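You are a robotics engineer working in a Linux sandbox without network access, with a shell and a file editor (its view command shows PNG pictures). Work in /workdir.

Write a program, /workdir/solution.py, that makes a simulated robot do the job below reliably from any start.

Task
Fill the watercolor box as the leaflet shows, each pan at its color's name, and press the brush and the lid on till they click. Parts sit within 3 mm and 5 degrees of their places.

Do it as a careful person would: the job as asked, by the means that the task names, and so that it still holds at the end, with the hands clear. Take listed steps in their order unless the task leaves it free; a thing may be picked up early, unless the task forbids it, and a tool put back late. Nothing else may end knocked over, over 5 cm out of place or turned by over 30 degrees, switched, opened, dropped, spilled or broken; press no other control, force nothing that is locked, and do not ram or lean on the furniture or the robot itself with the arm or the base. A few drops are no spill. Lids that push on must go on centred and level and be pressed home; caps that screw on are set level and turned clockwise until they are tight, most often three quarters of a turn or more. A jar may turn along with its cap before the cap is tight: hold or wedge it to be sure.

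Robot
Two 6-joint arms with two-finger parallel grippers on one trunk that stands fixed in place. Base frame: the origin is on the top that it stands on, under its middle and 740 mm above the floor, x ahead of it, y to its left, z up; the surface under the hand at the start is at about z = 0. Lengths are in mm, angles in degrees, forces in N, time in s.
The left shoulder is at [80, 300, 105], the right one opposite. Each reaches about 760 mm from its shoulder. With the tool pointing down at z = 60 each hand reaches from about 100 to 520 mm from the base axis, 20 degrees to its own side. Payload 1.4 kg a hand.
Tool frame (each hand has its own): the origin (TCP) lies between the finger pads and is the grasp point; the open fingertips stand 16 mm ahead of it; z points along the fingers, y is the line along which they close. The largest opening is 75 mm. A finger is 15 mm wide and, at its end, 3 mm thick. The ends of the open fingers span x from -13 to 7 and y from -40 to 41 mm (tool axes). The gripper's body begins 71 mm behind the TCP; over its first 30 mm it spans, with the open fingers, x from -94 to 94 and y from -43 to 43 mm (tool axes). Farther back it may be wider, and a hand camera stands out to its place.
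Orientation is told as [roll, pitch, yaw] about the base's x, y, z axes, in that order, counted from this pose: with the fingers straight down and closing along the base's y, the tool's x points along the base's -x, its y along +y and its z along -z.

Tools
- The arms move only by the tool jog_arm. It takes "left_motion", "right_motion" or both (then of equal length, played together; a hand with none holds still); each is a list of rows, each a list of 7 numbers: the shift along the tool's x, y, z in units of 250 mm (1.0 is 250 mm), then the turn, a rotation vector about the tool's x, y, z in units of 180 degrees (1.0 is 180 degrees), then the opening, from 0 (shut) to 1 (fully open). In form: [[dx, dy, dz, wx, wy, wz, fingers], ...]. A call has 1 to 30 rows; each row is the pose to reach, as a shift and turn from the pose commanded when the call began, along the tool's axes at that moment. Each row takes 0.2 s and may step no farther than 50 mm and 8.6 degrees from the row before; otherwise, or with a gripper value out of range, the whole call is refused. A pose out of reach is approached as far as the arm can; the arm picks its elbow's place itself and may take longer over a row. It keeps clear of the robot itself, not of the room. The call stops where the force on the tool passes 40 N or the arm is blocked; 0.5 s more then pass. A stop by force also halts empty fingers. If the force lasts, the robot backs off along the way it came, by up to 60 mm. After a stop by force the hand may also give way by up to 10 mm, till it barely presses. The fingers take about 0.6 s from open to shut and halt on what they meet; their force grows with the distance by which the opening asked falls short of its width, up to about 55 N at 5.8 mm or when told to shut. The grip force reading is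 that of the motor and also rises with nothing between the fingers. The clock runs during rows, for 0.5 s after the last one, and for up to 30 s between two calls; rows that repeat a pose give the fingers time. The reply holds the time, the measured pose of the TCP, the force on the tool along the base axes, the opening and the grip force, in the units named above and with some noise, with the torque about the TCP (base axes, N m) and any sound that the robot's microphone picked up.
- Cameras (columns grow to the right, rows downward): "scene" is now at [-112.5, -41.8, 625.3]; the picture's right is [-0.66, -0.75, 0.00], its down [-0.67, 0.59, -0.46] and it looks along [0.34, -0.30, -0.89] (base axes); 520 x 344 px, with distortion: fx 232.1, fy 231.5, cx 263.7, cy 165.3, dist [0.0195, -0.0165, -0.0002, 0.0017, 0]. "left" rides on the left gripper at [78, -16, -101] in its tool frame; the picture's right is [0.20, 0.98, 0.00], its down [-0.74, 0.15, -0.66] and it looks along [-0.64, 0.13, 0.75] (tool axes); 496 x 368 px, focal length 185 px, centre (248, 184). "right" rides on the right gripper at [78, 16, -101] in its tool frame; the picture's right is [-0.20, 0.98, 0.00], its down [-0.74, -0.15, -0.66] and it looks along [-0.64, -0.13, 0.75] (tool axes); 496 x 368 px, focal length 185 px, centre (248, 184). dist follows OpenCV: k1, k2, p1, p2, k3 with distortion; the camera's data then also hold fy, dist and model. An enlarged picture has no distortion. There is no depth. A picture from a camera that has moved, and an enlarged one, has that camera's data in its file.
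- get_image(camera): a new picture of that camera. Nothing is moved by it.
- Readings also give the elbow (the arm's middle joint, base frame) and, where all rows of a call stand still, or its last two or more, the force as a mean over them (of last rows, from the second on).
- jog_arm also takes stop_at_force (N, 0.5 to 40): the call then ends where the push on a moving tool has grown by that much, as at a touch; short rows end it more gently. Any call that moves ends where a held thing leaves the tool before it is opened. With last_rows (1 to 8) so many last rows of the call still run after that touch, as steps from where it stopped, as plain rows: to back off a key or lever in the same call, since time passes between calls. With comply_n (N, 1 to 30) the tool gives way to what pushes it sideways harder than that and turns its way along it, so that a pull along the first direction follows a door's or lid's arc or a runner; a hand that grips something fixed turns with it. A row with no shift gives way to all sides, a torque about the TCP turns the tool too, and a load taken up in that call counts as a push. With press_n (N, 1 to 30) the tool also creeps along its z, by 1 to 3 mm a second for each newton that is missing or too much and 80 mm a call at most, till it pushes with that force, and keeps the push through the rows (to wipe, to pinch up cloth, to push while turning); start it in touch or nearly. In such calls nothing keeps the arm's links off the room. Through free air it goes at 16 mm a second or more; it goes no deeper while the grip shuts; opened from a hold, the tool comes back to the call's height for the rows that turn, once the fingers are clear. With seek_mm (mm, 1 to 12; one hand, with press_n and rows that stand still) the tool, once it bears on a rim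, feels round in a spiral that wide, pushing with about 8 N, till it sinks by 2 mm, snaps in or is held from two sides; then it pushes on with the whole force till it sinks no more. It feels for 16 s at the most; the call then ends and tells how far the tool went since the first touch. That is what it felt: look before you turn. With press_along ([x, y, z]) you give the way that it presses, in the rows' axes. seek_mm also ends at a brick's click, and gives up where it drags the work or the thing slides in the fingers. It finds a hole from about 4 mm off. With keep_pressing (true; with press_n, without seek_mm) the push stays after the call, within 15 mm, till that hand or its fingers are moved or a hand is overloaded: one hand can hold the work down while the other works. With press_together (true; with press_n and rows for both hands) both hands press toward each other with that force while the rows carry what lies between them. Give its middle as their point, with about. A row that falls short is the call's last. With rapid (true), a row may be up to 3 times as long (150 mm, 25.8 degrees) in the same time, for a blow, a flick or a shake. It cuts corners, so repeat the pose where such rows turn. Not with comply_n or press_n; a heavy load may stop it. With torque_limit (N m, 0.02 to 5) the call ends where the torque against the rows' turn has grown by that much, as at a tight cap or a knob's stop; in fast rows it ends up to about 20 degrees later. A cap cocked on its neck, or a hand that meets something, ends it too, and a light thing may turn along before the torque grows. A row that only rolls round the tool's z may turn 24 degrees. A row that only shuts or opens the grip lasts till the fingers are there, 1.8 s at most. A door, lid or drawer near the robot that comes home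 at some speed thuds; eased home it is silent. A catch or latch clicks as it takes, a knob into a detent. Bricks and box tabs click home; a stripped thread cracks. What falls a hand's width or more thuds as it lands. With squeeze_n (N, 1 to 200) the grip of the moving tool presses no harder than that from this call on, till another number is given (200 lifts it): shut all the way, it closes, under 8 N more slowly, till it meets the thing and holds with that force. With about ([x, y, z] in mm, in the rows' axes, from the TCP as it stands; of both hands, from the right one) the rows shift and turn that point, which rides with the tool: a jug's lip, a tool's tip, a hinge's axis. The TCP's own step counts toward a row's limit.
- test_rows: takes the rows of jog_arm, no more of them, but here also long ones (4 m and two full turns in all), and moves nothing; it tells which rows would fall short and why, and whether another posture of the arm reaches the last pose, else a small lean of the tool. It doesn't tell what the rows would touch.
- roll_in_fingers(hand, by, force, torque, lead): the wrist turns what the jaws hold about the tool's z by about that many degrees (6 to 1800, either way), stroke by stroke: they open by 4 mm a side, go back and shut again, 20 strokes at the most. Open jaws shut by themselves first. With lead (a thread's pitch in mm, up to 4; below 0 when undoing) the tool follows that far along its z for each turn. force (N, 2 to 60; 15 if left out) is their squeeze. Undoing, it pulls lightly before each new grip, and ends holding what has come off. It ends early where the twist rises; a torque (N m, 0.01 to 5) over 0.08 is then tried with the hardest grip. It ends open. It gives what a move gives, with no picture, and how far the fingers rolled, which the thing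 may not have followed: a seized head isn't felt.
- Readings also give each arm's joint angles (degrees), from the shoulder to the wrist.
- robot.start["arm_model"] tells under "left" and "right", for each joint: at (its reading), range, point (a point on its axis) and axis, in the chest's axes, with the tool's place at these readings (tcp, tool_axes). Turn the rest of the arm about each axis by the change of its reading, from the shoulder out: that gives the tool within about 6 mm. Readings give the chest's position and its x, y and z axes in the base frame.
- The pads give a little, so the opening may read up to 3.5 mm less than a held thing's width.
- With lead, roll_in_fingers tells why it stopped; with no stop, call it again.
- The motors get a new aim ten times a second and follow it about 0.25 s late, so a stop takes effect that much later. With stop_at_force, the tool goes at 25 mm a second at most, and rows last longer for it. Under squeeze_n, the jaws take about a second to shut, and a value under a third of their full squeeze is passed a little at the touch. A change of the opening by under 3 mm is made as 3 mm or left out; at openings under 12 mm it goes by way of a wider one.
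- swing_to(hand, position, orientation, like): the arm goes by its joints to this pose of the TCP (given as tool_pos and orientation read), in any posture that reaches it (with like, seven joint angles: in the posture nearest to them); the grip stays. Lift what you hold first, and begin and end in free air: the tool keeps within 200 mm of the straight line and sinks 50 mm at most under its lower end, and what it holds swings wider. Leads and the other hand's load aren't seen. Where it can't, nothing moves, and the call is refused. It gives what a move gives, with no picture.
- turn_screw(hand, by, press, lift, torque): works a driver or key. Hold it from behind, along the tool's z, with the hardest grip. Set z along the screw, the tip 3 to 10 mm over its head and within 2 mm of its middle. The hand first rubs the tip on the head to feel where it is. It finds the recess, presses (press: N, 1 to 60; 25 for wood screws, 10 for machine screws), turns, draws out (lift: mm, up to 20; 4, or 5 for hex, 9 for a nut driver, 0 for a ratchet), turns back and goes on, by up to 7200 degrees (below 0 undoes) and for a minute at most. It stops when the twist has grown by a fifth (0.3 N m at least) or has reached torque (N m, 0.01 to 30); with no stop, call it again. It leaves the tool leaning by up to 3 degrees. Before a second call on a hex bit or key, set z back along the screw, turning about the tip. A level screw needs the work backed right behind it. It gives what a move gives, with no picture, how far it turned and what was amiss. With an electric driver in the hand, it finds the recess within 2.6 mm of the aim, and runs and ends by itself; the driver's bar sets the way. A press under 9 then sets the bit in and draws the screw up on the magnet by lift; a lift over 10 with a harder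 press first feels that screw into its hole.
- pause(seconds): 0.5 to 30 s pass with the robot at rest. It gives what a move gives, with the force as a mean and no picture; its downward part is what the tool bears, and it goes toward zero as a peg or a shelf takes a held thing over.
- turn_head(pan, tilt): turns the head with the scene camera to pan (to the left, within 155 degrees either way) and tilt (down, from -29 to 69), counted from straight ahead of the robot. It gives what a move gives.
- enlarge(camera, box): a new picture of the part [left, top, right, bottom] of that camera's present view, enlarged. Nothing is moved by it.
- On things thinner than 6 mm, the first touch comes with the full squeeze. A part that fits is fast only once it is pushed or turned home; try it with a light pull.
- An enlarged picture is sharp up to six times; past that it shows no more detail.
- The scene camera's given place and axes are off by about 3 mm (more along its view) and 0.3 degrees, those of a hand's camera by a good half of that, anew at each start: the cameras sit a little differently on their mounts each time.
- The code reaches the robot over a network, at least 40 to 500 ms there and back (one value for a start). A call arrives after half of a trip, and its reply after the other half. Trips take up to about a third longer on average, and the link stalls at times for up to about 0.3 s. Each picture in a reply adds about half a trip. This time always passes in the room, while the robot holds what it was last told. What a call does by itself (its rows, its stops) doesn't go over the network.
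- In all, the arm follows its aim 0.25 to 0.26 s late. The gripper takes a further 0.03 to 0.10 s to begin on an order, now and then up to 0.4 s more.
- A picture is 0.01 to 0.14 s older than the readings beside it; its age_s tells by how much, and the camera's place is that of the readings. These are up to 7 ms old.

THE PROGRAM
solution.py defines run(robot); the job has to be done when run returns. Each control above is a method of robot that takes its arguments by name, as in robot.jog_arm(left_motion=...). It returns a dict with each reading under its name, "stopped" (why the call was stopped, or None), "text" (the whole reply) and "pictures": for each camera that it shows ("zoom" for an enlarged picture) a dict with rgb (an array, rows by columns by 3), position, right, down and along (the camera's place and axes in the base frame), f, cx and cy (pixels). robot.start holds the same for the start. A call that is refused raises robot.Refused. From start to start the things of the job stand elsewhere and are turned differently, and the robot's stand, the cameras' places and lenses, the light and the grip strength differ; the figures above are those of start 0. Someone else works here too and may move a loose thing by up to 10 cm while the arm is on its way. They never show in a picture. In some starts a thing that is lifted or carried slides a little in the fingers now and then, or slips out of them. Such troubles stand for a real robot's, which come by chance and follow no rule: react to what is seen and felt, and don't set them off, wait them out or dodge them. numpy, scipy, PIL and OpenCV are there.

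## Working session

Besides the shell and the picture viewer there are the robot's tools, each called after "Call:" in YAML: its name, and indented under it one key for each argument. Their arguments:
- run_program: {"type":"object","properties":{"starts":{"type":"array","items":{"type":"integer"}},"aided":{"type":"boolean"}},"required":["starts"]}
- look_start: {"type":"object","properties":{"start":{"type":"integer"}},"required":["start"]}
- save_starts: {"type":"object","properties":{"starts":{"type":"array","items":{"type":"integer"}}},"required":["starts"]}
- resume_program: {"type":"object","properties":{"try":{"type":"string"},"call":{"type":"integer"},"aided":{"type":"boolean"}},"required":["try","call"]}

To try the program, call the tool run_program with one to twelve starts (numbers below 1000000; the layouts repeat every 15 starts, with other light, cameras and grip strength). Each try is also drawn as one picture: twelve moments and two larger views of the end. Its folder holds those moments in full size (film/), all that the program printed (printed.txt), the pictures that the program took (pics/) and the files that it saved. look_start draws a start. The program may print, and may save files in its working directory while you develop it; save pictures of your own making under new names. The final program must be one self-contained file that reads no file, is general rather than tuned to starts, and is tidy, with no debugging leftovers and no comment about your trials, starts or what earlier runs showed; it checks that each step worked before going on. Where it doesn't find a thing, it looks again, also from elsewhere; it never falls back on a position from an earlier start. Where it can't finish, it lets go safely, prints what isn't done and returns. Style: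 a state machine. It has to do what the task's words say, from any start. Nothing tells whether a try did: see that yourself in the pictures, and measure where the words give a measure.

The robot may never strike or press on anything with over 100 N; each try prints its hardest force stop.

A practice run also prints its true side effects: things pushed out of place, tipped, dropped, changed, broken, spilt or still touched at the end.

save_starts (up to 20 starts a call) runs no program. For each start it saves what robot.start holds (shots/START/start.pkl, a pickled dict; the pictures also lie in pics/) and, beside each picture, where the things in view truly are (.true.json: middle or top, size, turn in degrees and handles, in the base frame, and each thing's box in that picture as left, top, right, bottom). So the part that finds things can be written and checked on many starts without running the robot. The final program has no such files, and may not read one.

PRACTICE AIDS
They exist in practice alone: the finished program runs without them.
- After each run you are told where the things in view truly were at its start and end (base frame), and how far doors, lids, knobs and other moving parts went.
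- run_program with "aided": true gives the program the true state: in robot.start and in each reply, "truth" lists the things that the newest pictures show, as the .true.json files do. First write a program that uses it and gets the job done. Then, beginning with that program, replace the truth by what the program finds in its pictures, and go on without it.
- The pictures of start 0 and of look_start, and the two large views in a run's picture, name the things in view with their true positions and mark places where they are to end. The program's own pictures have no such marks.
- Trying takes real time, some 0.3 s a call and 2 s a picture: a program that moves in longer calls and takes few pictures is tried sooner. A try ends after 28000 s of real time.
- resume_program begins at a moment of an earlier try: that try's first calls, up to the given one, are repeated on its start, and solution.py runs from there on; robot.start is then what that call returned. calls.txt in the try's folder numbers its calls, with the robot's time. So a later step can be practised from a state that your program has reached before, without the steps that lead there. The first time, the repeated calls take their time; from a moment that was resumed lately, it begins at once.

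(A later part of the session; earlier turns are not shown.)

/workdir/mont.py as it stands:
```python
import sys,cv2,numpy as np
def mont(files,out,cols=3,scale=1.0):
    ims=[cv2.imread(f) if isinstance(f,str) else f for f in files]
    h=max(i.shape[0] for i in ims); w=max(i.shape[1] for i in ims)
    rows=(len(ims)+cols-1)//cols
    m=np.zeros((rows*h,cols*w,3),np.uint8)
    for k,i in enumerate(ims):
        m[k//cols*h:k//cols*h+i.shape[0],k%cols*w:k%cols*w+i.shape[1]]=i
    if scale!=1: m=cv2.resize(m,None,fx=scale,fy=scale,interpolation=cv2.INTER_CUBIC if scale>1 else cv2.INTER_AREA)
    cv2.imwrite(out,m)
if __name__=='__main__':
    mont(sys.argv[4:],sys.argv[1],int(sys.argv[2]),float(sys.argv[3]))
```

```bash
cd /workdir; cat src/p9*.py; cat dev/log.py; cat dev/mk.py
```

```text
# ---------------------------------------------------------------------------------------------
# The job
# ---------------------------------------------------------------------------------------------

class Job:
    """The state machine. Each state is a method that returns the next one, or None at the end."""

    TRIES = 8  # troubles with one part before it is given up
    STROKES = 14  # of the fingertips on a lid that lies too far off
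    STEPS = 450  # states before the whole job is given up

    def __init__(self, robot):
        self.bench = Bench(robot)
        self.part = self.plan = self.arm = None  # what is being worked on, how and by which arm
        self.frame = None  # the tray's pose as the working arm's camera last saw it
        self.strokes = 0
        self.postponed = set()  # parts that no hand gets at until something else has been moved

    def run(self):
        state = self.survey
        for _ in range(self.STEPS):
            try:
                state = state()
            except (Trouble, ValueError, self.bench.robot.Refused) as trouble:
                print(f"{self.part.name if self.part else 'survey'}: {trouble}")
                state = self.recover
            if state is None:
                break
        self.finish()

    # States: finding and planning

    def survey(self):
        """Look at the bench, once before the arms move and once when they are out of the way."""
        bench, things = self.bench, [self.bench.tray, *self.bench.parts]
        for _ in range(2):
            picture = bench.overview()
            bench.find_leaflet()
            for thing in things:
                thing.lost = True
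            bench.search(*picture)
            for arm in bench.arms:
                arm.find_fingertips()
                bench.park(arm)
        for thing in things:
            thing.lost = thing.pose is None
        if any(thing.lost for thing in things):
            bench.find(*things)
        return self.choose

    def choose(self):
        left = [part for part in self.bench.parts if not part.done]
        self.part = next((part for part in left
                          if part.tries < self.TRIES and part not in self.postponed), None)
        if self.part is None or self.part.kind == "lid" and len(left) > 1:
            return None
        return self.find if self.part.lost or self.bench.tray.lost else self.prepare

    def find(self):
        if not self.bench.find(self.bench.tray, self.part):
            self.part.missed.clear()
            self.part.tries += 2
            raise Trouble("it, or the tray, is nowhere to be seen")
        return self.prepare

    def prepare(self):
        """Choose the hand and the grip. A tray that lies awkwardly is drawn nearer first."""
        bench, tray = self.bench, self.bench.tray
        self.plan = plan_to_seat(bench, self.part, self.arm)
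        if (self.plan is None or stretch_to(tray.pose) > 400) and tray.tries + tray.moves < 7:
            drawing = plan_to_draw_in(bench, self.arm)
            if drawing is not None:
                self.part, self.plan = tray, drawing
        if self.plan is None and self.part.kind == "lid":
            return self.drag
        if self.plan is None:
            self.postponed.add(self.part)
            return self.choose
        self.arm, taught = self.plan.arm, self.plan.arm.taught
        bench.take(self.arm)
        return self.reach if taught else self.choose

    # States: taking a thing

    def reach(self):
        """Bring the open hand over the thing and measure where that lies."""
        bench, arm, part, plan = self.bench, self.arm, self.part, self.plan
        planned = part.pose
        tool = planned @ plan.twin @ plan.grip.tool
        if not bench.go(arm, [arm.posture_for(approach(tool, part.kind)[0])], plan.grip.width + 14):
            part.barred.append((arm.hand, tool))
            raise Trouble("there is no free way to it")
        arm.find_fingertips()
        part.barred.append((arm.hand, tool))  # should it not show from here
        self.check_place(arm)
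        part.barred.pop()
        off = motion_of(inverse(planned) @ part.pose)
        return self.grasp if np.linalg.norm(off[:3]) < 7 and abs(off[5]) < 10 else self.choose

    def grasp(self):
        arm, part, plan = self.arm, self.part, self.plan
        tool = part.pose @ plan.twin @ plan.grip.tool
        arm.slide(approach(tool, part.kind)[1], tool, step=7)
        if np.linalg.norm((arm.pose - tool)[:3, 3]) > 1.5:
            arm.slide(tool)
        if np.linalg.norm((arm.pose - tool)[:3, 3]) > 4:
            part.barred.append((arm.hand, tool))
            raise Trouble("the fingers did not get down beside it")
        arm.set_fingers(0, squeeze_n=40 if part.kind in POCKETS else 55)
        arm.load, arm.held = part, inverse(plan.grip.tool)
        self.check_hold()
        if part.kind == "tray":
            return self.draw_in
        self.bench.see_load(arm, plan)
        arm.slide(*approach(arm.pose, part.kind)[::-1])
        self.check_hold()
        return self.carry

    def carry(self):
        bench, arm, part = self.bench, self.arm, self.part
        self.frame = bench.tray.pose
        if not bench.go(arm, [arm.posture_for(approach(self.tool_at(np.eye(4)), part.kind)[0])]):
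            raise Trouble("there is no free way to carry it")
        self.measure(learn=True)
        arm.slide(approach(self.tool_at(np.eye(4)), part.kind)[1])
        if self.plan.spot is not None:
            return self.set_down
        return {"brush": self.clip, "lid": self.close}.get(part.kind, self.insert)

    def set_down(self):
        self.arm.slide(self.tool_at(shift(z=-1.5)), step=6)
        self.let_go()
        self.part.moves += 1
        self.bench.put(self.part, self.plan.spot)
        self.bench.see(self.arm, self.part)
        return self.choose

    # States: seating a part

    def insert(self):
        """Lower a part into its pocket; if it rests on the rim, dip it in by a corner."""
        arm, part = self.arm, self.part
        way = np.array([shift(z=z) for z in np.linspace(DECK - FLOOR + 2.5, -2, 5)])
        for attempt in range(5):
            if attempt:
                arm.slide(shift(z=7) @ arm.pose)
                ways = [corner_first(part.kind, heading) for heading in (45, 135, 225, 315)]
                room, balls = self.bench.room(arm, part), hand_balls(arm.hand, round(arm.width + 1))
                ways.sort(key=lambda way: -room.left_at(
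                    arm.posture_for(self.tool_at(way[::3])), balls).min())
                way = ways[(attempt - 1) % 2]
            self.align(way[0])
            arm.trace(self.tool_at(way))
            if self.measure()[2] < 2.5:
                return self.release
        raise Trouble("it does not go into its pocket")

    def clip(self):
        """Press the brush into its clips."""
        clicks = self.arm.clicks
        for along, force in ((0, 22), (0, 30), (1, 28), (-1, 28)):
            self.align(shift(along, 0, 14))
            self.press(shift(along, 0, 6), shift(along), force)
            if self.arm.clicks > clicks:
                return self.release
            self.arm.slide(shift(z=7) @ self.arm.pose)
        raise Trouble("it does not click into its clips")

    def close(self):
        """Set the lid on the tray and press it home."""
        arm, clicks = self.arm, self.arm.clicks
        for attempt in range(4):
            self.align(shift(z=22))
            self.align(shift(z=10))
            self.press(shift(z=2), np.eye(4), 24)
            if arm.clicks == clicks:
                arm.play([arm.read_pose] * 3, press_n=20, seek_mm=4 + attempt,
                         press_along=(-arm.pose[2, :3]).tolist())
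            if arm.clicks > clicks:
                return self.release
            arm.slide(shift(z=15) @ arm.pose)
        raise Trouble("it does not click shut")

    def release(self):
        self.let_go()
        self.part.pose = self.bench.tray.pose @ self.part.seat
        self.part.done = self.part.kind not in POCKETS  # these have clicked
        return self.choose if self.part.done else self.check

    def check(self):
        """Look whether the part sits in its pocket; in doubt, also from elsewhere."""
        bench, arm, part = self.bench, self.arm, self.part
        for rolls in (None, (40, -40, 0)):
            if rolls is not None:
                bench.go(arm, vantages(bench.room(arm), part.middle, 70, rolls), OPENING)
            fit = bench.see_seated(arm, part)
            if (fit is not None and fit.share > 0.5 and apart(fit.pose, np.eye(4)) < 2.7
                    and fit.pose[2, 3] < 3.5 and tilt_of(fit.pose) < 5):
                part.done = True
                return self.choose
        if fit is None:
            part.done = bench.tray.lost = True
            raise Trouble("the tray does not show")
        pose = part.pose @ fit.pose
        part.pose, part.lost = levelled(pose, pose[2, 3]), fit.share <= 0.5
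        raise Trouble("it does not sit in its place")

    # States: getting at a lid that lies too far off

    def draw_in(self):
        """Slide the tray, which is held by an end stop, toward the robot."""
        arm, tray = self.arm, self.bench.tray
        tray.moves, tray.lost = tray.moves + 1, True
        arm.slide(shift(*(self.plan.spot - tray.pose)[:3, 3]) @ arm.pose, step=8)
        self.bench.put(tray, levelled(arm.load_pose))
        self.let_go()
        self.bench.tray_is_rough = True
        self.check_place(arm)
        return self.choose

    def drag(self):
        """Pull the lid nearer with the shut fingertips."""
        bench, lid = self.bench, self.part
        self.arm = bench.visit(lid.middle)
        if self.arm is not None:
            self.check_place(self.arm)
        stroke = plan_to_pull(bench, lid) or plan_to_swing(bench, lid)
        if stroke is None or self.strokes == self.STROKES:
            raise Trouble("no hand gets at it")
        self.arm = arm = stroke.arm
        bench.take(arm)
        if not bench.go(arm, [arm.posture_for(stroke.hover)], 0):
            raise Trouble("there is no free way to it")
        self.strokes += 1
        lid.lost, lid.missed = True, []
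        arm.play(stroke.rows())
        self.back_off()
        return self.choose

    # States: troubles

    def recover(self):
        """Get the hands free. What is still held is taken elsewhere."""
        arm, part = self.arm, self.part
        if part is None:
            return None
        part.tries += 1
        if part.tries > 2 * self.TRIES:
            return None
        if arm is not None and arm.load is not None:
            if self.holding() and part.kind != "tray":
                return self.reroute
            part.lost, arm.load = True, None
            arm.set_fingers(arm.width + 8)
        self.back_off()
        return self.choose

    def reroute(self):
        """Choose a new goal for the held part: its seat if the tray was moved, else the table."""
        bench, arm, part = self.bench, self.arm, self.part
        self.back_off()
        spots = [None] if bench.tray.lost and bench.find(bench.tray) else []
        room, balls = bench.room(arm, part), hand_balls(arm.hand, round(arm.width + 5))
        places = resting_places(bench, part, [arm])
        if self.plan.spot is not None:
            places.sort(key=lambda place: apart(place, self.plan.spot) < 30)
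        for spot in spots + places:
            goal = bench.tray.pose @ part.seat if spot is None else spot
            tools = goal @ twins(part.kind) @ inverse(arm.held)
            costs = room.cost_of(np.array([tools, *approach(tools, part.kind)]), balls, 0.3)
            if costs.min() < np.inf:
                self.plan.spot, self.plan.goal_twin = spot, twins(part.kind)[costs.argmin()]
                return self.carry
        return None

    def finish(self):
        """Let go of anything that is still held, get the hands clear and tell what is not done."""
        arm = self.arm
        try:
            if arm is not None and arm.load is not None:
                down = shift(z=-arm.load_pose[2, 3]) @ arm.read_pose
                arm.play(between(arm.read_pose, down, 5), stop_at_force=15)
                self.let_go()
            self.bench.park(*self.bench.arms)
        except (Trouble, ValueError, self.bench.robot.Refused) as trouble:
            print(f"the hands could not be parked: {trouble}")
        left = [part.name for part in self.bench.parts if not part.done]
        print("Not done: " + ", ".join(left) if left else "The box is filled and closed.")

    # What the states share

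    def holding(self):
        return abs(self.arm.width + 1 - self.plan.grip.width) < 4

    def check_hold(self):
        if not self.holding():
            raise Trouble("the fingers do not hold it")

    def check_place(self, arm):
        """Measure the thing from where the hand is; if it is gone, look around for it."""
        bench, part = self.bench, self.part
        if not (bench.see(arm, part) or bench.see(arm, part, 35)):
            part.lost = True
            if part is not bench.tray:
                part.missed.append(part.pose)
                bench.search(*bench.hand_picture(arm))
            raise Trouble("it is not where it was")

    def tool_at(self, offset):
        """The tool's pose that puts the part at this offset from its goal."""
        goal = self.frame @ self.part.seat if self.plan.spot is None else self.plan.spot
        return goal @ offset @ self.plan.goal_twin @ inverse(self.arm.held)

    def measure(self, learn=False, load=True):
        """Look at the tray and at the held part; gives the part's offset from its goal."""
        bench, arm, seating = self.bench, self.arm, self.plan.spot is None
        self.check_hold()
        if seating:
            self.frame = bench.see_tray(arm, learn)
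            if self.frame is None:
                bench.tray.lost = True
                raise Trouble("the tray does not show")
        if load and not bench.see_load(arm, self.plan) and seating and self.part.kind == "pan":
            raise Trouble("it does not show in the fingers")
        twin = self.plan.goal_twin
        return motion_of(twin @ inverse(self.tool_at(np.eye(4)) @ arm.held)
                         @ arm.load_pose @ inverse(twin))

    def align(self, offset):
        """Bring the part to this offset from its goal, look by look."""
        for look in range(4):
            self.arm.slide(self.tool_at(offset))
            off = self.measure(load=look == 0) - motion_of(offset)
            if abs(off[:2]).max() < 0.35 and abs(off[2]) < 1 and abs(off[5]) < 0.45:
                break

    def press(self, start, end, force):
        """Lower the part to one offset from its goal, push it on toward another and ease off."""
        arm, first, last = self.arm, self.tool_at(start), self.tool_at(end)
        lowering = between(arm.pose, first, 2.5)
        shares = np.r_[np.linspace(0, 1, 9)[1:], 1, 1, 0.6, 0.3, 0]
        pushing = [first @ nudge(motion_of(inverse(first) @ last) * share)
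                   for share in np.maximum.accumulate(shares)]
        forces = np.outer(np.r_[np.zeros(len(lowering)), shares], (0, 0, -force))
        arm.play(arm.bearing(lowering + pushing, forces))

    def let_go(self):
        arm, tight = self.arm, self.plan.spot is None and self.part.kind != "lid"
        arm.set_fingers(arm.width + (5 if tight else 12))
        arm.load = None
        self.postponed.clear()
        arm.slide(*approach(arm.pose, self.part.kind)[::-1])

    def back_off(self):
        """Lift each hand that is down among the things."""
        for arm in self.bench.arms:
            low = 75 - (arm.pose if arm.load is None else arm.load_pose @ shift(z=20))[2, 3]
            if low > 0:
                up = shift(z=min(low, 25)) @ arm.read_pose
                arm.play(between(arm.read_pose, up, 10) + between(up, up @ shift(z=-20), 10))


def run(robot):
    Job(robot).run()
import pickle,time,traceback,sys
np.set_printoptions(suppress=True,linewidth=200,precision=1)
KEY={'vial':'amber vial','cup':'steel water cup','dish':'square mixing dish','brush':'travel brush','lid':'clear lid','tray':'watercolor tray'}
LOG=open('log.txt','w',buffering=1); DATA=[]; ST={'t':0,'n':0,'truth':{},'view':None,'t0':time.time(),'limit':3300}
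def log(*a): print('%4d %5.0f'%(ST['n'],ST['t']),*a,file=LOG)
def pack(v): return (cv2.imencode('.jpg',v.rgb,[1,95])[1],(v.focal,*v.middle),v.camera)
class Spy:
    def __init__(s,robot): s.r=robot; s.start=robot.start; s.Refused=robot.Refused; s.eat(robot.start)
    def eat(s,r):
        for t in r.get('truth') or []: ST['truth'][t['name']]=t
        ST['t']=r.get('t',ST['t']); ST.update({h:r[h+'_ft_force'] for h in SIDE if h+'_ft_force' in r})
        if r.get('stopped'): log('   STOP',r['stopped'][:110])
        for l in r.get('text','').splitlines():
            if l.startswith('heard'): log('  ',l)
    def __getattr__(s,n):
        def f(**k):
            if time.time()-ST['t0']>ST['limit']: raise KeyError('real time is up')
            ST['n']+=1; r=getattr(s.r,n)(**k); s.eat(r); return r
        return f
def true(name): return ST['truth'].get(KEY.get(name,name+' paint pan'))
def tp(name):
    t=true(name)
    if t: return flat(t['centre'][0],t['centre'][1],t['yaw'],t['centre'][2] if name=='brush' else t['foot_top_z'][0])
def tstr(name):
    t=true(name); return f"true {t['centre']} yaw {t['yaw']} tilt {t['tilt']} z {t['foot_top_z']}" if t else ''
def trel(p):
    return motion_of(inverse(tp('tray')@p.seat)@tp(p.name))[:3] if p.seat is not None and true(p.name) and true('tray') else ''
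def ps(p): return 'None' if p is None else '(%.0f,%.0f,%.1f|%.0f)'%(*p[:3,3],yaw_of(p))
def wrapm(cls,name,after=None,before=None):
    old=getattr(cls,name)
    def f(s,*a,**k):
        b=before(s,*a,**k) if before else None; r=old(s,*a,**k)
        if after: after(s,r,b,*a,**k)
        return r
    setattr(cls,name,f)
STATES='survey choose find prepare reach grasp carry set_down insert clip close release check draw_in drag recover reroute finish shove stand_up sweep'.split()
_fit=fit_outline; FITS=[]
def fit_outline(*a,**k):
    f=_fit(*a,**k); FITS.append(f); return f
def best():
    f=max(FITS,key=lambda f:f.share) if FITS else None; n=len(FITS); FITS.clear(); return '%.2f/%.2f/%d'%(f.share,f.sight,n) if f else '-'
def clear(*a,**k): FITS.clear()
for n in [n for n in STATES if hasattr(Job,n)]:
    wrapm(Job,n,before=lambda s,n=n:log(n.upper(),s.part.name if s.part else '',s.arm.hand if s.arm else ''))
def after_look(s,v,b,*a,**k): ST['view']=v; DATA.append((ST['n'],s.hand,pack(v),s.pose,s.width,s.held if s.load else None,{n:tp(n) for n in (ST['job'].part.name if ST['job'].part else 'lid','tray')}))
wrapm(Arm,'look',after_look)
wrapm(Arm,'find_fingertips',lambda s,r,b:FITS and log('  tips',s.hand,best(),motion_of(s.mount@inverse(s.told_mount))[:3]),clear)
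wrapm(Bench,'overview',lambda s,r,b:DATA.append((ST['n'],'scene',pack(r[0]),{a.hand:a.joints for a in s.arms},dict(ST['truth']))))
wrapm(Bench,'find_leaflet',lambda s,r,b:log('  leaflet',ps(s.leaflet.pose)))
wrapm(Bench,'search',lambda s,r,b,*a:log('  search',*[t.name[:4]+(':?' if t.lost else ':%.0f'%apart(t.pose,tp(t.name)) if true(t.name) else ps(t.pose)) for t in b]),lambda s,*a:[t for t in (s.tray,*s.parts) if t.lost])
wrapm(Bench,'see_tray',lambda s,r,b,*a,**k:log('  tray',best(),None if r is None else motion_of(inverse(b)@r)),lambda s,*a,**k:(clear(),s.tray.pose)[1])
wrapm(Bench,'see',lambda s,r,b,arm,t,*a:log('  see',r,best(),ps(b),ps(t.pose),tstr(t.name)),lambda s,arm,t,*a:(clear(),t.pose)[1])
wrapm(Bench,'see_load',lambda s,r,b,arm,p:log('  load',r,best(),motion_of(p.grip.tool@arm.held),'w %.1f'%arm.width),clear)
wrapm(Bench,'see_seated',lambda s,r,b,arm,p:r and log('  seated %.2f'%r.share,motion_of(r.pose),trel(p),tstr(p.name)))
wrapm(Bench,'go',lambda s,r,b,arm,*a,**k:log('  go',arm.hand,r,arm.joints.round()))
wrapm(Job,'measure',lambda s,r,b,**k:log('  offset',r,'F',ST.get(s.arm.hand),trel(s.part)))
def logplan(f):
    def g(*a):
        p=f(*a)
        if p: log('  plan',p.arm.hand,'cost %.1f'%p.cost,'w',p.grip.width,'lean %.0f'%(180-tilt_of(p.grip.tool)),'tip',carry(p.grip.tool,(0,0,16)),'spot',ps(p.spot))
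        return p
    return g
plan_to_seat,plan_to_draw_in=logplan(plan_to_seat),logplan(plan_to_draw_in)
def logstroke(f):
    def g(bench,lid):
        t=f(bench,lid)
        if t: log('  stroke',f.__name__,t.way,f'{t.arm.hand} c{t.cost:.1f} at {carry(inverse(lid.pose)@t.tool,(0,0,16))} lean {180-tilt_of(t.tool):.0f} q {t.arm.posture_for(t.tool).round()}',tstr('lid'))
        return t
    return g
plan_to_pull,plan_to_swing=logstroke(plan_to_pull),logstroke(plan_to_swing)
_print=print
def print(*a,**k):
    if 'file' not in k: log('!!',*a)
    _print(*a,**k)
def run(robot):
    ST['t0']=time.time(); job=ST['job']=Job(Spy(robot))
    try:
        if 'SETUP' in globals(): SETUP(job)
        job.run()
    except Exception: print(traceback.format_exc())
    finally:
        pickle.dump(DATA,open('data.pkl','wb')); _print('real',round(time.time()-ST['t0']),'sim',round(ST['t']))
wrapm(Bench,'take',lambda s,r,b,arm:b or log('  taught',arm.hand,arm.looks,'%.1f'%np.linalg.norm(arm.errors/ERROR_SPREADS),arm.errors),lambda s,arm:arm.taught)
import sys,glob
parts=[open(f).read() for f in sorted(glob.glob('/workdir/src/p*.py'))]+[open('/workdir/dev/'+f).read() for f in sys.argv[1:]]
open('/workdir/solution.py','w').write('\n\n\n'.join(p.strip('\n') for p in parts)+'\n')
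compile(open('/workdir/solution.py').read(),'solution.py','exec')
```

```bash
cd /workdir; ls dev runs | head -120 | tr '\n' ' '; echo; cat dev/lib.py; cat dev/x9.py; nproc
```

```text
dev: V0.pkl ba0.py ba1.py ba2.py collect.py colours.pkl e1.py err1.pkl err1.py err2.py err3.py exp1.py f1.txt f2.txt feas.py kin.py leaflets.pkl lib.py lint.py log.py map.py mk.py paints.pkl selfc.pkl t.py t2.py t3.py t4.py t4.txt t5.py t6.py t7.py t8.py util.py v1.py views0.pkl views1.pkl views2.pkl x0.py x1.py x2.py x3.py x4.py x5.py x6.py x7.py x9.py  runs: 002_start1 003_start5 004_start0 005_start4 005_start5 006_start5 006_start7 007_start0 007_start10 008_start0 009_start0 009_start4 010_start0 010_start4 011_start0 011_start2 011_start3 011_start4 011_start5 011_start6 011_start7 011_start9 012_start0 012_start3 012_start5 012_start6 012_start7 013_start2 013_start4 013_start6 013_start7 014_start15 014_start16 014_start17 014_start18 014_start19 014_start20 014_start22 014_start23 014_start25 014_start27 014_start28 015_start2 015_start4 015_start6 015_start7 016_start2 016_start4 016_start6 016_start7 017_start2 017_start4 017_start6 018_start4 018_start7 019_start0 019_start1 019_start11 019_start12 019_start13 019_start14 019_start2 019_start3 019_start5 019_start7 019_start8 019_start9 020_start3 020_start8 021_start3 
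import glob,sys,pickle,json,time
sys.path.insert(0,'/workdir')
from mont import mont
for f in sorted(glob.glob('/workdir/src/p*.py')): exec(compile(open(f).read(),f,'exec'))
COLOURS=WARM_ROW+COOL_ROW
np.set_printoptions(suppress=True,linewidth=200,precision=2)
def q6(hand,j):
    s=-SIDE[hand]
    return np.array([s*j[0],j[1],j[3],j[4],s*(j[5]-90),s*j[6]])
def start(s): return pickle.load(open(f'/workdir/shots/{s}/start.pkl','rb'))
def truth(s):
    th={}
    for c in ['scene','left','right']:
        for t in json.load(open(f'/workdir/shots/{s}/pics/000_{c}.true.json'))['things']: th[t['name']]=t
    return th
def loadpic(f):
    p=json.load(open(f[:-4]+'.json')); p['rgb']=cv2.imread(f)[:,:,::-1]; return View.of(p)
def dots(im,px,col=(0,255,0),s=1,r=10):
    for u in px.reshape(-1,2):
        if abs(u).max()<5000: cv2.circle(im,(int((u[0]*s-.5)*16),int((u[1]*s-.5)*16)),r,col,-1,cv2.LINE_AA,4)
    return im
def bgr(v,s=1): return cv2.resize(v.rgb[:,:,::-1],None,fx=s,fy=s,interpolation=cv2.INTER_CUBIC)
def data(run): return pickle.load(open(f'/workdir/runs/{run}/data.pkl','rb'))
def texture(v,pose,xr,yr,s=8,g=2):
    xs=np.arange(xr[0],xr[1],1/s); ys=np.arange(yr[1],yr[0],-1/s)
    P=np.stack(list(np.meshgrid(xs,ys))+[np.zeros((len(ys),len(xs)))],-1)
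    im=np.ascontiguousarray(sample(v.rgb,v.show(carry(pose,P.reshape(-1,3))).reshape(P.shape[:2]+(2,)))[:,:,::-1])
    for x in range(int(np.ceil(xr[0]/g))*g,int(xr[1]),g):
        for y in range(int(np.ceil(yr[0]/g))*g,int(yr[1]),g):
            im[int(round((yr[1]-y)*s))%len(ys),int(round((x-xr[0])*s))%len(xs)]=(0,255,0) if x%(5*g) and y%(5*g) else (255,0,255)
    return im
def overlay(v,outline,pose,s=1):
    p,sh=edge_points(outline,carry(inverse(pose),v.camera[:3,3]))
    return dots(bgr(v,s),v.show(carry(pose,p[sh])),s=s,r=12)
def cover_of(hand,tool,width,blocks=()):
    b=hand_balls(hand,round(width)); return (carry(tool,b[:,:3]),b[:,3]+0.7),blocks
def residuals(v,outline,pose,cover,layer='white',reach=0.8):
    eye=v.camera[:3,3]; p,sh=edge_points(outline,carry(inverse(pose),eye)); P=carry(pose,p)
    px=v.show(P); use=sh&~hidden(eye,P,*cover)&v.holds(px,3)
    al=v.show(carry(pose,p+outline[:,ALONG]*.1))-px; ac=np.c_[al[:,1],-al[:,0]]/np.hypot(*al.T)[:,None]
    sc=v.focal/carry(inverse(v.camera),P)[:,2]
    o,s=edge_offsets(v,layer,px,ac,max(1.5,reach*np.median(sc))); return o/sc,s,use
def sloop(size,nominal,z,step,bright='inside',shows='all',at=(0,0)):
    o=loop(nominal,(0,0,z),step,bright,shows); o[:,:2]=o[:,:2]*np.array(size)/nominal+at; return o
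def tune(make,x0,things,views,layer='white',reaches=(1.5,1,.7,.5,.5),far=330,wts=0.01,fixz=True):
    """things: list of (x,y,yaw,z,[views])"""
    n=len(x0); x=np.r_[x0,np.ravel([t[:3] for t in things])]; xi=x.copy()
    for reach in reaches:
        M=[]
        for k,t in enumerate(things):
            pose=flat(*x[n+3*k:n+3+3*k],t[3]); O=make(x[:n])
            for v,cov in (t[4] if len(t)>4 else views):
                if np.linalg.norm(v.camera[:3,3]-pose[:3,3])>far or not v.holds(v.show(pose[:3,3]),5): continue
                o,s,u=residuals(v,O,pose,cov,layer,reach); u&=s>0.15
                p,_=edge_points(O,carry(inverse(pose),v.camera[:3,3]))
                P=carry(pose,p); px=v.show(P); al=v.show(carry(pose,p+O[:,ALONG]*.1))-px; ac=np.c_[al[:,1],-al[:,0]]/np.hypot(*al.T)[:,None]
                sc=v.focal/carry(inverse(v.camera),P)[:,2]
                M.append((k,v,u,(px+ac*(o*sc)[:,None])[u],ac[u]))
        def f(y):
            O=make(y[:n]); out=[]
            for k,v,u,m,ac in M:
                pose=flat(*y[n+3*k:n+3+3*k],things[k][3]); p,_=edge_points(O[u],carry(inverse(pose),v.camera[:3,3]))
                out.append(((v.show(carry(pose,p))-m)*ac).sum(1))
            return np.concatenate(out+[(y-xi)*wts])
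        r=least_squares(f,x,loss='soft_l1',f_scale=.3,max_nfev=12); x=r.x
    print(len(M),len(r.fun),np.median(abs(r.fun)).round(2),x[:n]); print((x-xi)[n:].reshape(-1,3).round(1).tolist())
    return x
def replay(s,run='007',quiet=False):
    S=start(s); D=data(f'{run}_start{s}')
    class R: start=S
    arm=Arm(R,'right'); th=truth(s); T=flat(*th['watercolor tray']['centre'][:2],th['watercolor tray']['yaw'])
    d=[d for d in D if d[0] in COLOURS][1]; arm.width=d[5]; arm.find_fingertips(View(*d[1][1]))
    def views(d,i):
        arm.joints=d[3]; vs=[View(*x) for x in i]
        for v in vs: v.camera=arm.pose@arm.mount
        return vs
    for d in D:
        if d[0]=='tray':
            v=views(d,[d[1]]); g=v[0].camera@inverse(d[1][2])@d[4]
            f=fit_outline(v,OUTLINES['tray'],g,(20,20,10,3,3,5),4,cover_of('right',arm.pose,75)); arm.learn(f.pose,T,(1,1,.6,.2,.2,.25))
        if d[0] in COLOURS and apart(d[6],d[7])<3:
            v=views(d,d[1])[1:]; O=OUTLINES['pan']
            pl=grid(np.arange(-6,6.1,1),np.arange(-6,6.1,1),(-2,0,2))+(*d[6][:2,3],yaw_of(d[6])); g=flat(*pl[outline_contrast(v[0],O[::2],pl,2).argmax()])
            f=fit_outline(v,O,g,(5,5,3,1.5,1.5,3),1,cover_of('right',arm.pose,d[5]))
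            if not quiet: print(d[0][:4],'%.2f'%f.share,motion_of(inverse(d[6])@f.pose),f.spread)
            arm.learn(f.pose,d[6],(1,1,1,2,2,.6))
    return {d[0]:(views(d,d[1]),cover_of('right',arm.pose,d[5]),d[6]) for d in D if d[0] not in('tray','survey')}
def tune6(make,x0,obs,layer,reaches=(3,2,1.2,.8,.6,.5),wts=0.01):
    """obs: list of (view,pose,cover,spread6); free pose for each picture"""
    n=len(x0); x=np.r_[x0,np.zeros(6*len(obs))]; xi=x.copy(); W=np.r_[np.zeros(n)+wts,np.concatenate([0.5/np.array(o[3],float) for o in obs])]
    for reach in reaches:
        M=[]; O=make(x[:n])
        for k,(v,p0,cov,_) in enumerate(obs):
            pose=p0@nudge(x[n+6*k:n+6+6*k]); o,s,u=residuals(v,O,pose,cov,layer,reach); u&=s>0.15
            p,_=edge_points(O,carry(inverse(pose),v.camera[:3,3]))
            P=carry(pose,p); px=v.show(P); al=v.show(carry(pose,p+O[:,ALONG]*.1))-px; ac=np.c_[al[:,1],-al[:,0]]/np.hypot(*al.T)[:,None]
            sc=v.focal/carry(inverse(v.camera),P)[:,2]
            M.append((k,v,u,(px+ac*(o*sc)[:,None])[u],ac[u]))
        def f(y):
            O=make(y[:n]); out=[]
            for k,v,u,m,ac in M:
                pose=obs[k][1]@nudge(y[n+6*k:n+6+6*k]); p,_=edge_points(O[u],carry(inverse(pose),v.camera[:3,3]))
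                out.append(((v.show(carry(pose,p))-m)*ac).sum(1))
            return np.concatenate(out+[(y-xi)*W])
        r=least_squares(f,x,loss='soft_l1',f_scale=.4,max_nfev=8); x=r.x
    print(len(M),len(r.fun),np.median(abs(r.fun)).round(2),x[:n]); print(x[n:].reshape(-1,6).round(1))
    return x[:n],[o[1]@nudge(m) for o,m in zip(obs,x[n:].reshape(-1,6))]
KEY={'vial':'amber vial','cup':'steel water cup','dish':'square mixing dish','brush':'travel brush','lid':'clear lid','tray':'watercolor tray'}
def tpose(th,name):
    t=th.get(KEY.get(name,name+' paint pan'))
    if t: return flat(t['centre'][0],t['centre'][1],t['yaw'],t['centre'][2] if name=='brush' else t['foot_top_z'][0])
def fake_arms(s,joints=None):
    class R: start=start(s%15)
    arms={h:Arm(R,h) for h in SIDE}
    for h in joints or (): arms[h].joints=joints[h]
    return arms
def surveys(run):
    s=int(run.split('start')[1]); S=[d for d in data(run) if d[0]=='survey']
    return [(View(*d[1]),list(fake_arms(s,d[2]).values())) for d in S],S[-1][3],S[0][4]
def unpack(p): return View(cv2.imdecode(p[0],1),p[1],p[2])
def looks(run,a,b): return [d for d in data(run) if a<=d[0]<=b and d[1]!='scene']
def sheet(ims,f,cols=3,w=None):
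    h=max(i.shape[0] for i in ims); W=max(i.shape[1] for i in ims); rows=(len(ims)+cols-1)//cols
    S=np.zeros((h*rows,W*cols,3),np.uint8)
    for k,i in enumerate(ims): S[k//cols*h:k//cols*h+i.shape[0],k%cols*W:k%cols*W+i.shape[1]]=i
    if w: S=cv2.resize(S,None,fx=w/S.shape[1],fy=w/S.shape[1],interpolation=cv2.INTER_AREA)
    cv2.imwrite('/workdir/pics/'+f,S)
import pickle
def run(robot):
    r=robot.pause(seconds=0.5)
    turned = Rotation.from_euler("xyz", r["left_orientation"], degrees=True)
    now = nudge([*r["left_tool_pos"], *turned.as_rotvec(True)]) @ DOWN
    rng=np.random.default_rng(0); out=[]
    hand='left'
    while len(out)<700:
        a=rng.uniform(-100,100); d=rng.uniform(70,150)
        p=(60+d*np.cos(np.radians(a)),300+d*np.sin(np.radians(a)))
        if len(out)%3==0: p=(109,385)+rng.normal(size=2)*8
        tool=flat(*p,rng.uniform(0,360),8)@turn(Y,rng.uniform(-40,40))@turn(X,rng.choice([0,0,10,-10,20,-20]))@DOWN@shift(z=-16)
        q=joints_for(hand,tool)
        if joint_room(q)<3: continue
        fr=joint_frames(hand,q); tb=hand_balls(hand,50); m,rad=body_balls(fr,tb); h=slice(-len(tb),None)
        own=((np.linalg.norm(m[h,None]-m[None,:8],axis=-1)-rad[:8]).min(1)-rad[h]+12).min(); feet=gaps(m[8:],rad[8:],ROBOT_FEET).min()+5
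        if not -12<min(own,feet)<28: continue
        try: t=robot.test_rows(left_motion=[[*(motion_of(inverse(now)@tool)/ROW_UNITS).tolist(),50/75]])
        except robot.Refused as e: print(e); continue
        if not out: print(t.keys())
        out.append((tool,q,own,feet,t['text']))
    pickle.dump(out,open('oracle.pkl','wb'))
2
```

```bash
cd /workdir; for s in 6 11 12; do echo == $s; grep -n -A40 "^.\{11\}CLIP" runs/025_start$s/log.txt | head -48 | cut -c1-170; done
```

```text
== 6
438: 402   464 CLIP brush right
439- 404   465   tray 0.60/0.81/1 [ 0.   0.8  0.8 -0.  -0.2 -0.1]
440- 405   465   load True 0.89/0.47/1 [-0.2  0.1  0.2  0.   0.1 -0.1] w 8.4
441- 405   465   offset [-0.6  0.2 13.2 -0.1 -0.4  0. ] F [4.5, -0.5, -0.4] [-0.7  0.6 13. ]
442- 407   466   tray 0.61/0.81/1 [ 0.3  1.   0.6  0.1 -0.2 -0.1]
443- 407   466   offset [-0.2 -1.  15.2 -0.4 -0.1  0.1] F [-3.7, -0.4, -0.7] [-1.2 -0.8 15. ]
444- 409   468   tray 0.60/0.81/1 [ 0.2  0.9  0.5  0.1 -0.2 -0.1]
445- 409   468   offset [ 0.2  0.3 13.9 -0.1 -0.   0.2] F [0.0, -0.5, 0.2] [-0.7  0.6 14. ]
446- 410   472    heard: snap
447- 410   472 RELEASE brush right
448- 412   475 CHOOSE brush right
449- 412   475 PREPARE lid right
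450- 412   475   plan right cost 24.3 w 14 lean 0 tip [42.5  0.  17. ] spot (220,0,0.0|65)
451- 412   475 REACH tray right
452- 413   479   go right True [ 19.  37.  62.  79.  -0. -42.]
453- 414   479   tray 0.74/0.53/1 [ 0.2 -0.7 -0.1  0.3  0.1 -0.3]
454- 414   479   see True - (435,-231,0.0|65) (435,-231,0.0|65) true [440.0, -233.0, 14.0] yaw 65.0 tilt 0 z [0.0, 28.0]
455- 414   479 GRASP tray right
456- 416   484 DRAW_IN tray right
457- 418   493    heard: pop
458- 424   502   tray 0.15/0.28/26 None
459- 424   502   see False - (224,-10,0.0|63) (224,-10,0.0|63) true [264.0, -18.0, 14.0] yaw 117.0 tilt 0 z [0.0, 28.0]
460- 428   507   tray 0.17/0.28/26 None
461- 428   507   see False - (224,-10,0.0|63) (224,-10,0.0|63) true [264.0, -18.0, 14.0] yaw 117.0 tilt 0 z [0.0, 28.0]
462- 428   507 !! tray: it is not where it was
463- 428   507 RECOVER tray right
464- 428   507 CHOOSE tray right
465- 428   507 FIND lid right
466- 429   511   go right True [ -1. -40.  90.  84.  -1.  -0.]
467- 438   511   search tray:3
468- 438   511 PREPARE lid right
469- 438   511 DRAG lid right
470- 439   521   go right True [13. 37. 68. 13. -0.  4.]
471- 440   521   see True 0.89/1.00/2 (778,-131,0.0|36) (773,-133,-0.0|35) true [785.0, -134.0, 30.0] yaw -142.0 tilt 0 z [0.0, 60.0]
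472- 440   521   stroke plan_to_pull [-129.   -16.5    0. ] right c3.0 at [-80.   34.7  38. ] lean 40 q [ 8. 53. 58. 28. -4. 90.] true [785.0, -134.0, 30.0] yaw -142.0 ti
473- 441   525   go right True [ 8. 52. 50. 36. -4. 90.]
474- 444   536 CHOOSE lid right
475- 444   536 FIND lid right
476- 445   540   go right True [ -2. -40.  90.  84.  -2.  -1.]
477- 454   540   search lid:7
478- 454   540 PREPARE lid right
== 11
415: 379   382 CLIP brush right
416- 381   383   tray 0.73/0.81/1 [ 0.6 -0.4  0.  -0.3 -0.2 -0.3]
417- 382   383   load True 0.92/0.52/1 [ 0.5 -0.4  2.2 -0.   1.  -0.4] w 8.8
418- 382   383   offset [ 0.3 -1.1 14.6  0.1  0.7 -0.6] F [2.2, 0.2, 0.5] [-0.1 -0.5 15. ]
419- 384   384   tray 0.70/0.84/1 [-0.  -0.4  0.1 -0.4 -0.3  0. ]
420- 384   384   offset [ 0.7  0.  13.6  0.2  0.1 -0.4] F [-0.1, -0.6, -0.7] [ 0.9  0.4 15. ]
421- 386   385   tray 0.69/0.87/1 [-0.2 -0.3  0.4 -0.4 -0.2  0. ]
422- 386   385   offset [ 0.3  0.3 13.8  0.  -0.2 -0.1] F [-1.8, -0.7, -0.4] [ 0.   1.5 15. ]
423- 387   388    STOP stopped in row 12 (right hand): the force on the tool passed its limit at 40 N (the readings are from after th
424- 390   390   tray 0.70/0.86/1 [-0.1 -0.5  0.3 -0.3 -0.3 -0. ]
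425- 391   390   load True 0.94/0.52/1 [ 0.5 -0.4  2.1 -0.   1.6 -0.3] w 8.8
426- 391   390   offset [ 1.4 -0.7 14.5 -0.   0.3  0.3] F [0.6, -0.7, -1.5] [ 0.9  0.4 16. ]
427- 393   391   tray 0.70/0.87/1 [ 0.  -0.6  0.1 -0.4 -0.3 -0. ]
428- 393   391   offset [ 0.1  0.  14.6 -0.1  0.1 -0.2] F [-0.6, 0.3, 0.4] [-0.1  0.5 16. ]
429- 394   394    STOP stopped in row 13 (right hand): the force on the tool passed its limit at 43 N (the readings are from after th
430- 394   394    heard: snap
431- 394   394 RELEASE brush right
432- 395   395    heard: pop
433- 396   397 CHOOSE brush right
434- 396   397 PREPARE lid right
435- 396   397   plan right cost 1.3 w 14 lean 10 tip [ 0.  0. 45.] spot None
436- 396   397 REACH lid right
437- 397   401   go right True [-73.  22.  78.  74.  -7. -45.]
438- 398   401   see True 0.96/1.00/2 (160,-656,0.0|155) (163,-662,-0.3|156) true [161.0, -663.0, 30.0] yaw -24.0 tilt 0 z [0.0, 60.0]
439- 398   401 GRASP lid right
440- 402   405   load True 0.94/0.58/1 [ 0.3 -0.2 -0.5 -0.4 -1.3  0.6] w 13.5
441- 403   407 CARRY lid right
442- 404   412   go right True [ -2. -16. 116.  79.   8.  86.]
443- 405   412   tray 0.68/0.70/1 [ 0.6 -0.7  0.5  0.1 -0.2  0. ]
444- 406   412   load True 0.90/0.59/1 [ 0.7 -0.4 -0.6 -0.5 -1.7  0.6] w 13.5
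445- 406   412   offset [-3.6 -0.1 58.6 -0.3 -0.3  0.5] F [2.0, 0.4, -0.5] [-5.   0.3 59.8]
446- 407   413 CLOSE lid right
447- 409   414   tray 0.72/0.67/1 [ 0.3 -0.6  0.6  0.1 -0.2 -0.2]
448- 410   414   load True 0.83/0.59/1 [ 0.5 -0.3 -0.4 -0.4 -1.6  0.6] w 13.5
449- 410   414   offset [ 0.3 -1.6 22.3 -0.   0.2 -0.1] F [-0.7, 0.2, -0.1] [-1.1 -1.9 22.8]
450- 412   415   tray 0.74/0.67/1 [-0.2 -0.5  0.6  0.2 -0.2  0.1]
451- 412   415   offset [ 1.  -0.  21.7  0.  -0.1  0. ] F [-1.9, 0.2, -2.5] [-1.   0.1 21.8]
452- 414   416   tray 0.72/0.68/1 [ 0.  -0.6  0.7  0.1 -0.2 -0.1]
453- 414   416   offset [ 0.2 -0.1 21.3  0.2  0.   0.2] F [0.5, 0.2, -3.8] [-2.   0.1 21.8]
454- 416   416   tray 0.76/0.68/1 [-0.5 -0.6  0.1 -0.2  0.1 -0.1]
455- 417   416   load True 0.92/0.59/1 [ 0.6 -0.3 -0.5 -0.5 -1.7  0.6] w 13.5
== 12
450: 436   582 CLIP brush right
451- 438   583   tray 0.71/0.87/1 [ 0.2 -0.5 -0.2 -0.4 -0.  -0.1]
452- 439   583   load True 0.97/0.51/1 [ 1.3 -0.2  2.1 -0.   0.5 -0.2] w 8.8
453- 439   583   offset [-0.2 -0.1 13.9  0.1  0.1 -0.1] F [-1.6, 0.9, 0.5] [-0.1  0.1 15. ]
454- 440   588    heard: snap
455- 440   588 RELEASE brush right
456- 442   591 CHOOSE brush right
457- 442   591 PREPARE lid right
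458- 442   591   plan right cost 0.4 w 14 lean 0 tip [ 0.  0. 44.] spot None
459- 442   591 REACH lid right
460- 443   596   go right True [-48.  23.  78.  80.   0. -44.]
461- 444   596   see True 1.00/0.91/2 (270,-579,0.0|176) (267,-572,0.3|177) true [261.0, -568.0, 30.0] yaw 177.0 tilt 0 z [0.0, 60.0]
462- 444   596 CHOOSE lid right
463- 444   596 PREPARE lid right
464- 444   596   plan right cost 0.3 w 14 lean 0 tip [ 0.  0. 44.] spot None
465- 444   596 REACH lid right
466- 445   598   go right True [-48.  22.  81.  78.  -0. -46.]
467- 446   598   see True 0.98/1.00/2 (267,-572,0.3|177) (268,-572,0.4|177) true [261.0, -568.0, 30.0] yaw 177.0 tilt 0 z [0.0, 60.0]
468- 446   598 GRASP lid right
469- 449   602   load True 0.95/0.58/1 [ 1.1 -0.2 -1.5 -0.4 -0.   0.6] w 13.6
470- 450   604 CARRY lid right
471- 451   608   go right True [ 22.  -6. 109.  78.  -2. -65.]
472- 452   608   tray 0.66/0.75/1 [-0.1  0.3  0.9  0.1  0.3  0. ]
473- 453   608   load True 0.72/0.57/4 [ 1.4 -0.2 -1.5 -0.4 -0.3  0.5] w 13.6
474- 453   608   offset [-3.9  2.7 59.9 -0.1  0.5 -0.4] F [2.2, 0.9, -0.6] [-2.2  3.9 61.8]
475- 454   610 CLOSE lid right
476- 456   611   tray 0.67/0.71/1 [-0.3  0.4  0.4  0.3  0.3  0.1]
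477- 457   611   load True 0.98/0.57/1 [ 1.6 -0.3 -1.6 -0.5 -0.5  0.5] w 13.6
478- 457   611   offset [-0.4  1.  22.1  0.1  0.2  0.2] F [0.5, -0.9, -0.1] [ 0.9  1.1 24.8]
479- 459   613   tray 0.69/0.71/1 [-0.   0.8  0.6  0.3  0.4  0. ]
480- 459   613   offset [ 0.3 -0.4 21.3 -0.1  0.1  0.2] F [0.0, -0.3, -2.7] [ 1.   0.1 23.8]
481- 461   614   tray 0.66/0.71/1 [-0.5  0.5  0.3  0.4  0.3  0.1]
482- 461   614   offset [ 0.8 -0.  21.5 -0.  -0.  -0.3] F [-1.9, -1.6, -2.9] [ 2.   0.1 24.8]
483- 463   616   tray 0.67/0.71/1 [-0.1  0.5  0.3  0.3  0.3  0.1]
484- 463   616   offset [-0.2 -0.2 21.7  0.1 -0.1 -0.4] F [-3.1, 0.0, -4.0] [ 1.   0.1 24.8]
485- 465   617   tray 0.68/0.70/1 [-0.   0.6  0.2  0.3  0.3  0.1]
486- 466   617   load True 0.92/0.57/1 [ 1.6 -0.2 -1.6 -0.5 -0.5  0.5] w 13.6
487- 466   617   offset [-0.3 -0.7 10.9 -0.2  0.1  0.1] F [-0.1, 0.1, -0.6] [ 0.  -0.  13.8]
488- 468   619   tray 0.69/0.70/1 [-0.5  0.6  0.3  0.2  0.3  0.2]
489- 468   619   offset [-0.6 -0.1  9.7 -0.2  0.   0.1] F [0.5, -0.2, -0.8] [ 0.  -0.  12.8]
490- 470   620   tray 0.69/0.70/1 [ 0.4  0.8  0.5  0.3  0.3 -0.1]
```

```bash
cd /workdir; cat runs/*/log.txt | grep heard | sed 's/^.*heard/heard/' | sort | uniq -c; grep -n -B12 -A14 "heard: snap" runs/025_start2/log.txt | cut -c1-190 | head -70; sed -n 1,5p runs/025_start2/calls.txt | cut -c1-200
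```

```text
      2 heard: pop
      1 heard: pop, thud
     17 heard: snap
      1 heard: thud, thud
431- 390   469   load True 0.89/0.48/1 [-0.3  0.5  2.   0.   0.1  0.2] w 8.5
432- 390   469   offset [-11.3  -1.4  37.1   0.1  -0.8   0.4] F [4.0, -4.5, 2.3] [-11.1  -2.2  38. ]
433- 391   470 CLIP brush left
434- 393   471   tray 0.72/0.72/1 [ 1.3 -1.2 -0.3 -0.2  0.   0.1]
435- 394   471   load True 0.92/0.48/1 [-0.4  0.5  2.   0.   0.   0.2] w 8.5
436- 394   471   offset [-1.   1.6 12.9  0.2 -0.1  0. ] F [5.9, -6.0, 1.1] [-0.7  1.5 13. ]
437- 396   473   tray 0.69/0.72/1 [ 1.7 -1.6 -0.8 -0.2  0.1 -0. ]
438- 396   473   offset [-0.9  1.8 15.9  0.   0.   0.1] F [-2.4, 3.8, -1.7] [-0.7  1.5 16. ]
439- 398   474   tray 0.72/0.74/1 [ 1.1 -0.7  0.2 -0.2 -0.   0.1]
440- 398   474   offset [-0.4 -1.3 10.6 -0.3  0.3  0.2] F [5.2, -7.5, 0.6] [ 0.3 -1.3 11. ]
441- 400   475   tray 0.69/0.72/1 [ 0.6 -0.8 -0.6 -0.2  0.1  0.1]
442- 400   475   offset [ 1.   0.7 16.3  0.3 -0.1 -0.1] F [-3.6, 4.6, -1.4] [ 0.9 -0.  17. ]
443: 402   481    heard: snap
444- 404   482   tray 0.64/0.76/13 [-4.6 -4.4  4.   0.   0.9  0.7]
445- 405   482   load True 0.75/0.49/4 [-0.3  0.2  1.7 -0.   0.8  0.2] w 8.5
446- 405   482   offset [ 0.8  0.3  0.4 -1.7  1.   0. ] F [-5.4, 8.0, -10.7] [0.9 0.6 4. ]
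447- 410   490   tray 0.57/0.89/26 None
448- 410   490 !! brush: the tray does not show
449- 410   490 RECOVER brush left
450- 410   490 REROUTE brush left
451- 412   496    heard: pop, thud
452- 413   498   go left True [ 20. -45. 101.  78.  19.  12.]
453- 422   498   search tray:?
454- 423   504   go left True [ 60. -40.  89.  85.   0.  -0.]
455- 424   507   go right True [-58. -40.  90.  84.   2.   2.]
456- 433   507   search tray:?
457- 434   514   go left True [  1. -40.  90.  84.   1.   0.]
1 0.1 s enlarge
2 0.3 s enlarge
3 0.6 s enlarge
4 0.8 s enlarge
5 1.1 s enlarge
```

```bash
cd /workdir; cut -c1-200 runs/025_start7/log.txt | grep -n -i "lid\|stroke" | tail -40
```

```text
492: 474   720 DRAG lid right
496: 477   735 !! lid: no hand gets at it
497: 477   735 RECOVER lid left
498: 477   735 CHOOSE lid left
499: 477   735 PREPARE lid left
500: 477   735 DRAG lid left
503: 479   739 !! lid: no hand gets at it
504: 479   739 RECOVER lid left
505: 479   739 CHOOSE lid left
506: 479   739 PREPARE lid left
507: 479   739 DRAG lid left
510: 481   743 !! lid: no hand gets at it
511: 481   743 RECOVER lid left
512: 481   743 CHOOSE lid left
513: 481   743 PREPARE lid left
514: 481   743 DRAG lid left
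517: 483   746 !! lid: no hand gets at it
518: 483   746 RECOVER lid left
519: 483   746 CHOOSE lid left
520: 483   746 PREPARE lid left
521: 483   746 DRAG lid left
524: 485   749 !! lid: no hand gets at it
525: 485   749 RECOVER lid left
526: 485   749 CHOOSE lid left
527: 485   749 PREPARE lid left
528: 485   749 DRAG lid left
531: 487   753 !! lid: no hand gets at it
532: 487   753 RECOVER lid left
533: 487   753 CHOOSE lid left
534: 487   753 PREPARE lid left
535: 487   753 DRAG lid left
538: 489   756 !! lid: no hand gets at it
539: 489   756 RECOVER lid left
540: 489   756 CHOOSE lid left
541: 489   756 PREPARE lid left
542: 489   756 DRAG lid left
545: 491   759 !! lid: no hand gets at it
546: 491   759 RECOVER lid left
547: 491   759 CHOOSE lid left
550: 492   765 !! Not done: lid
```

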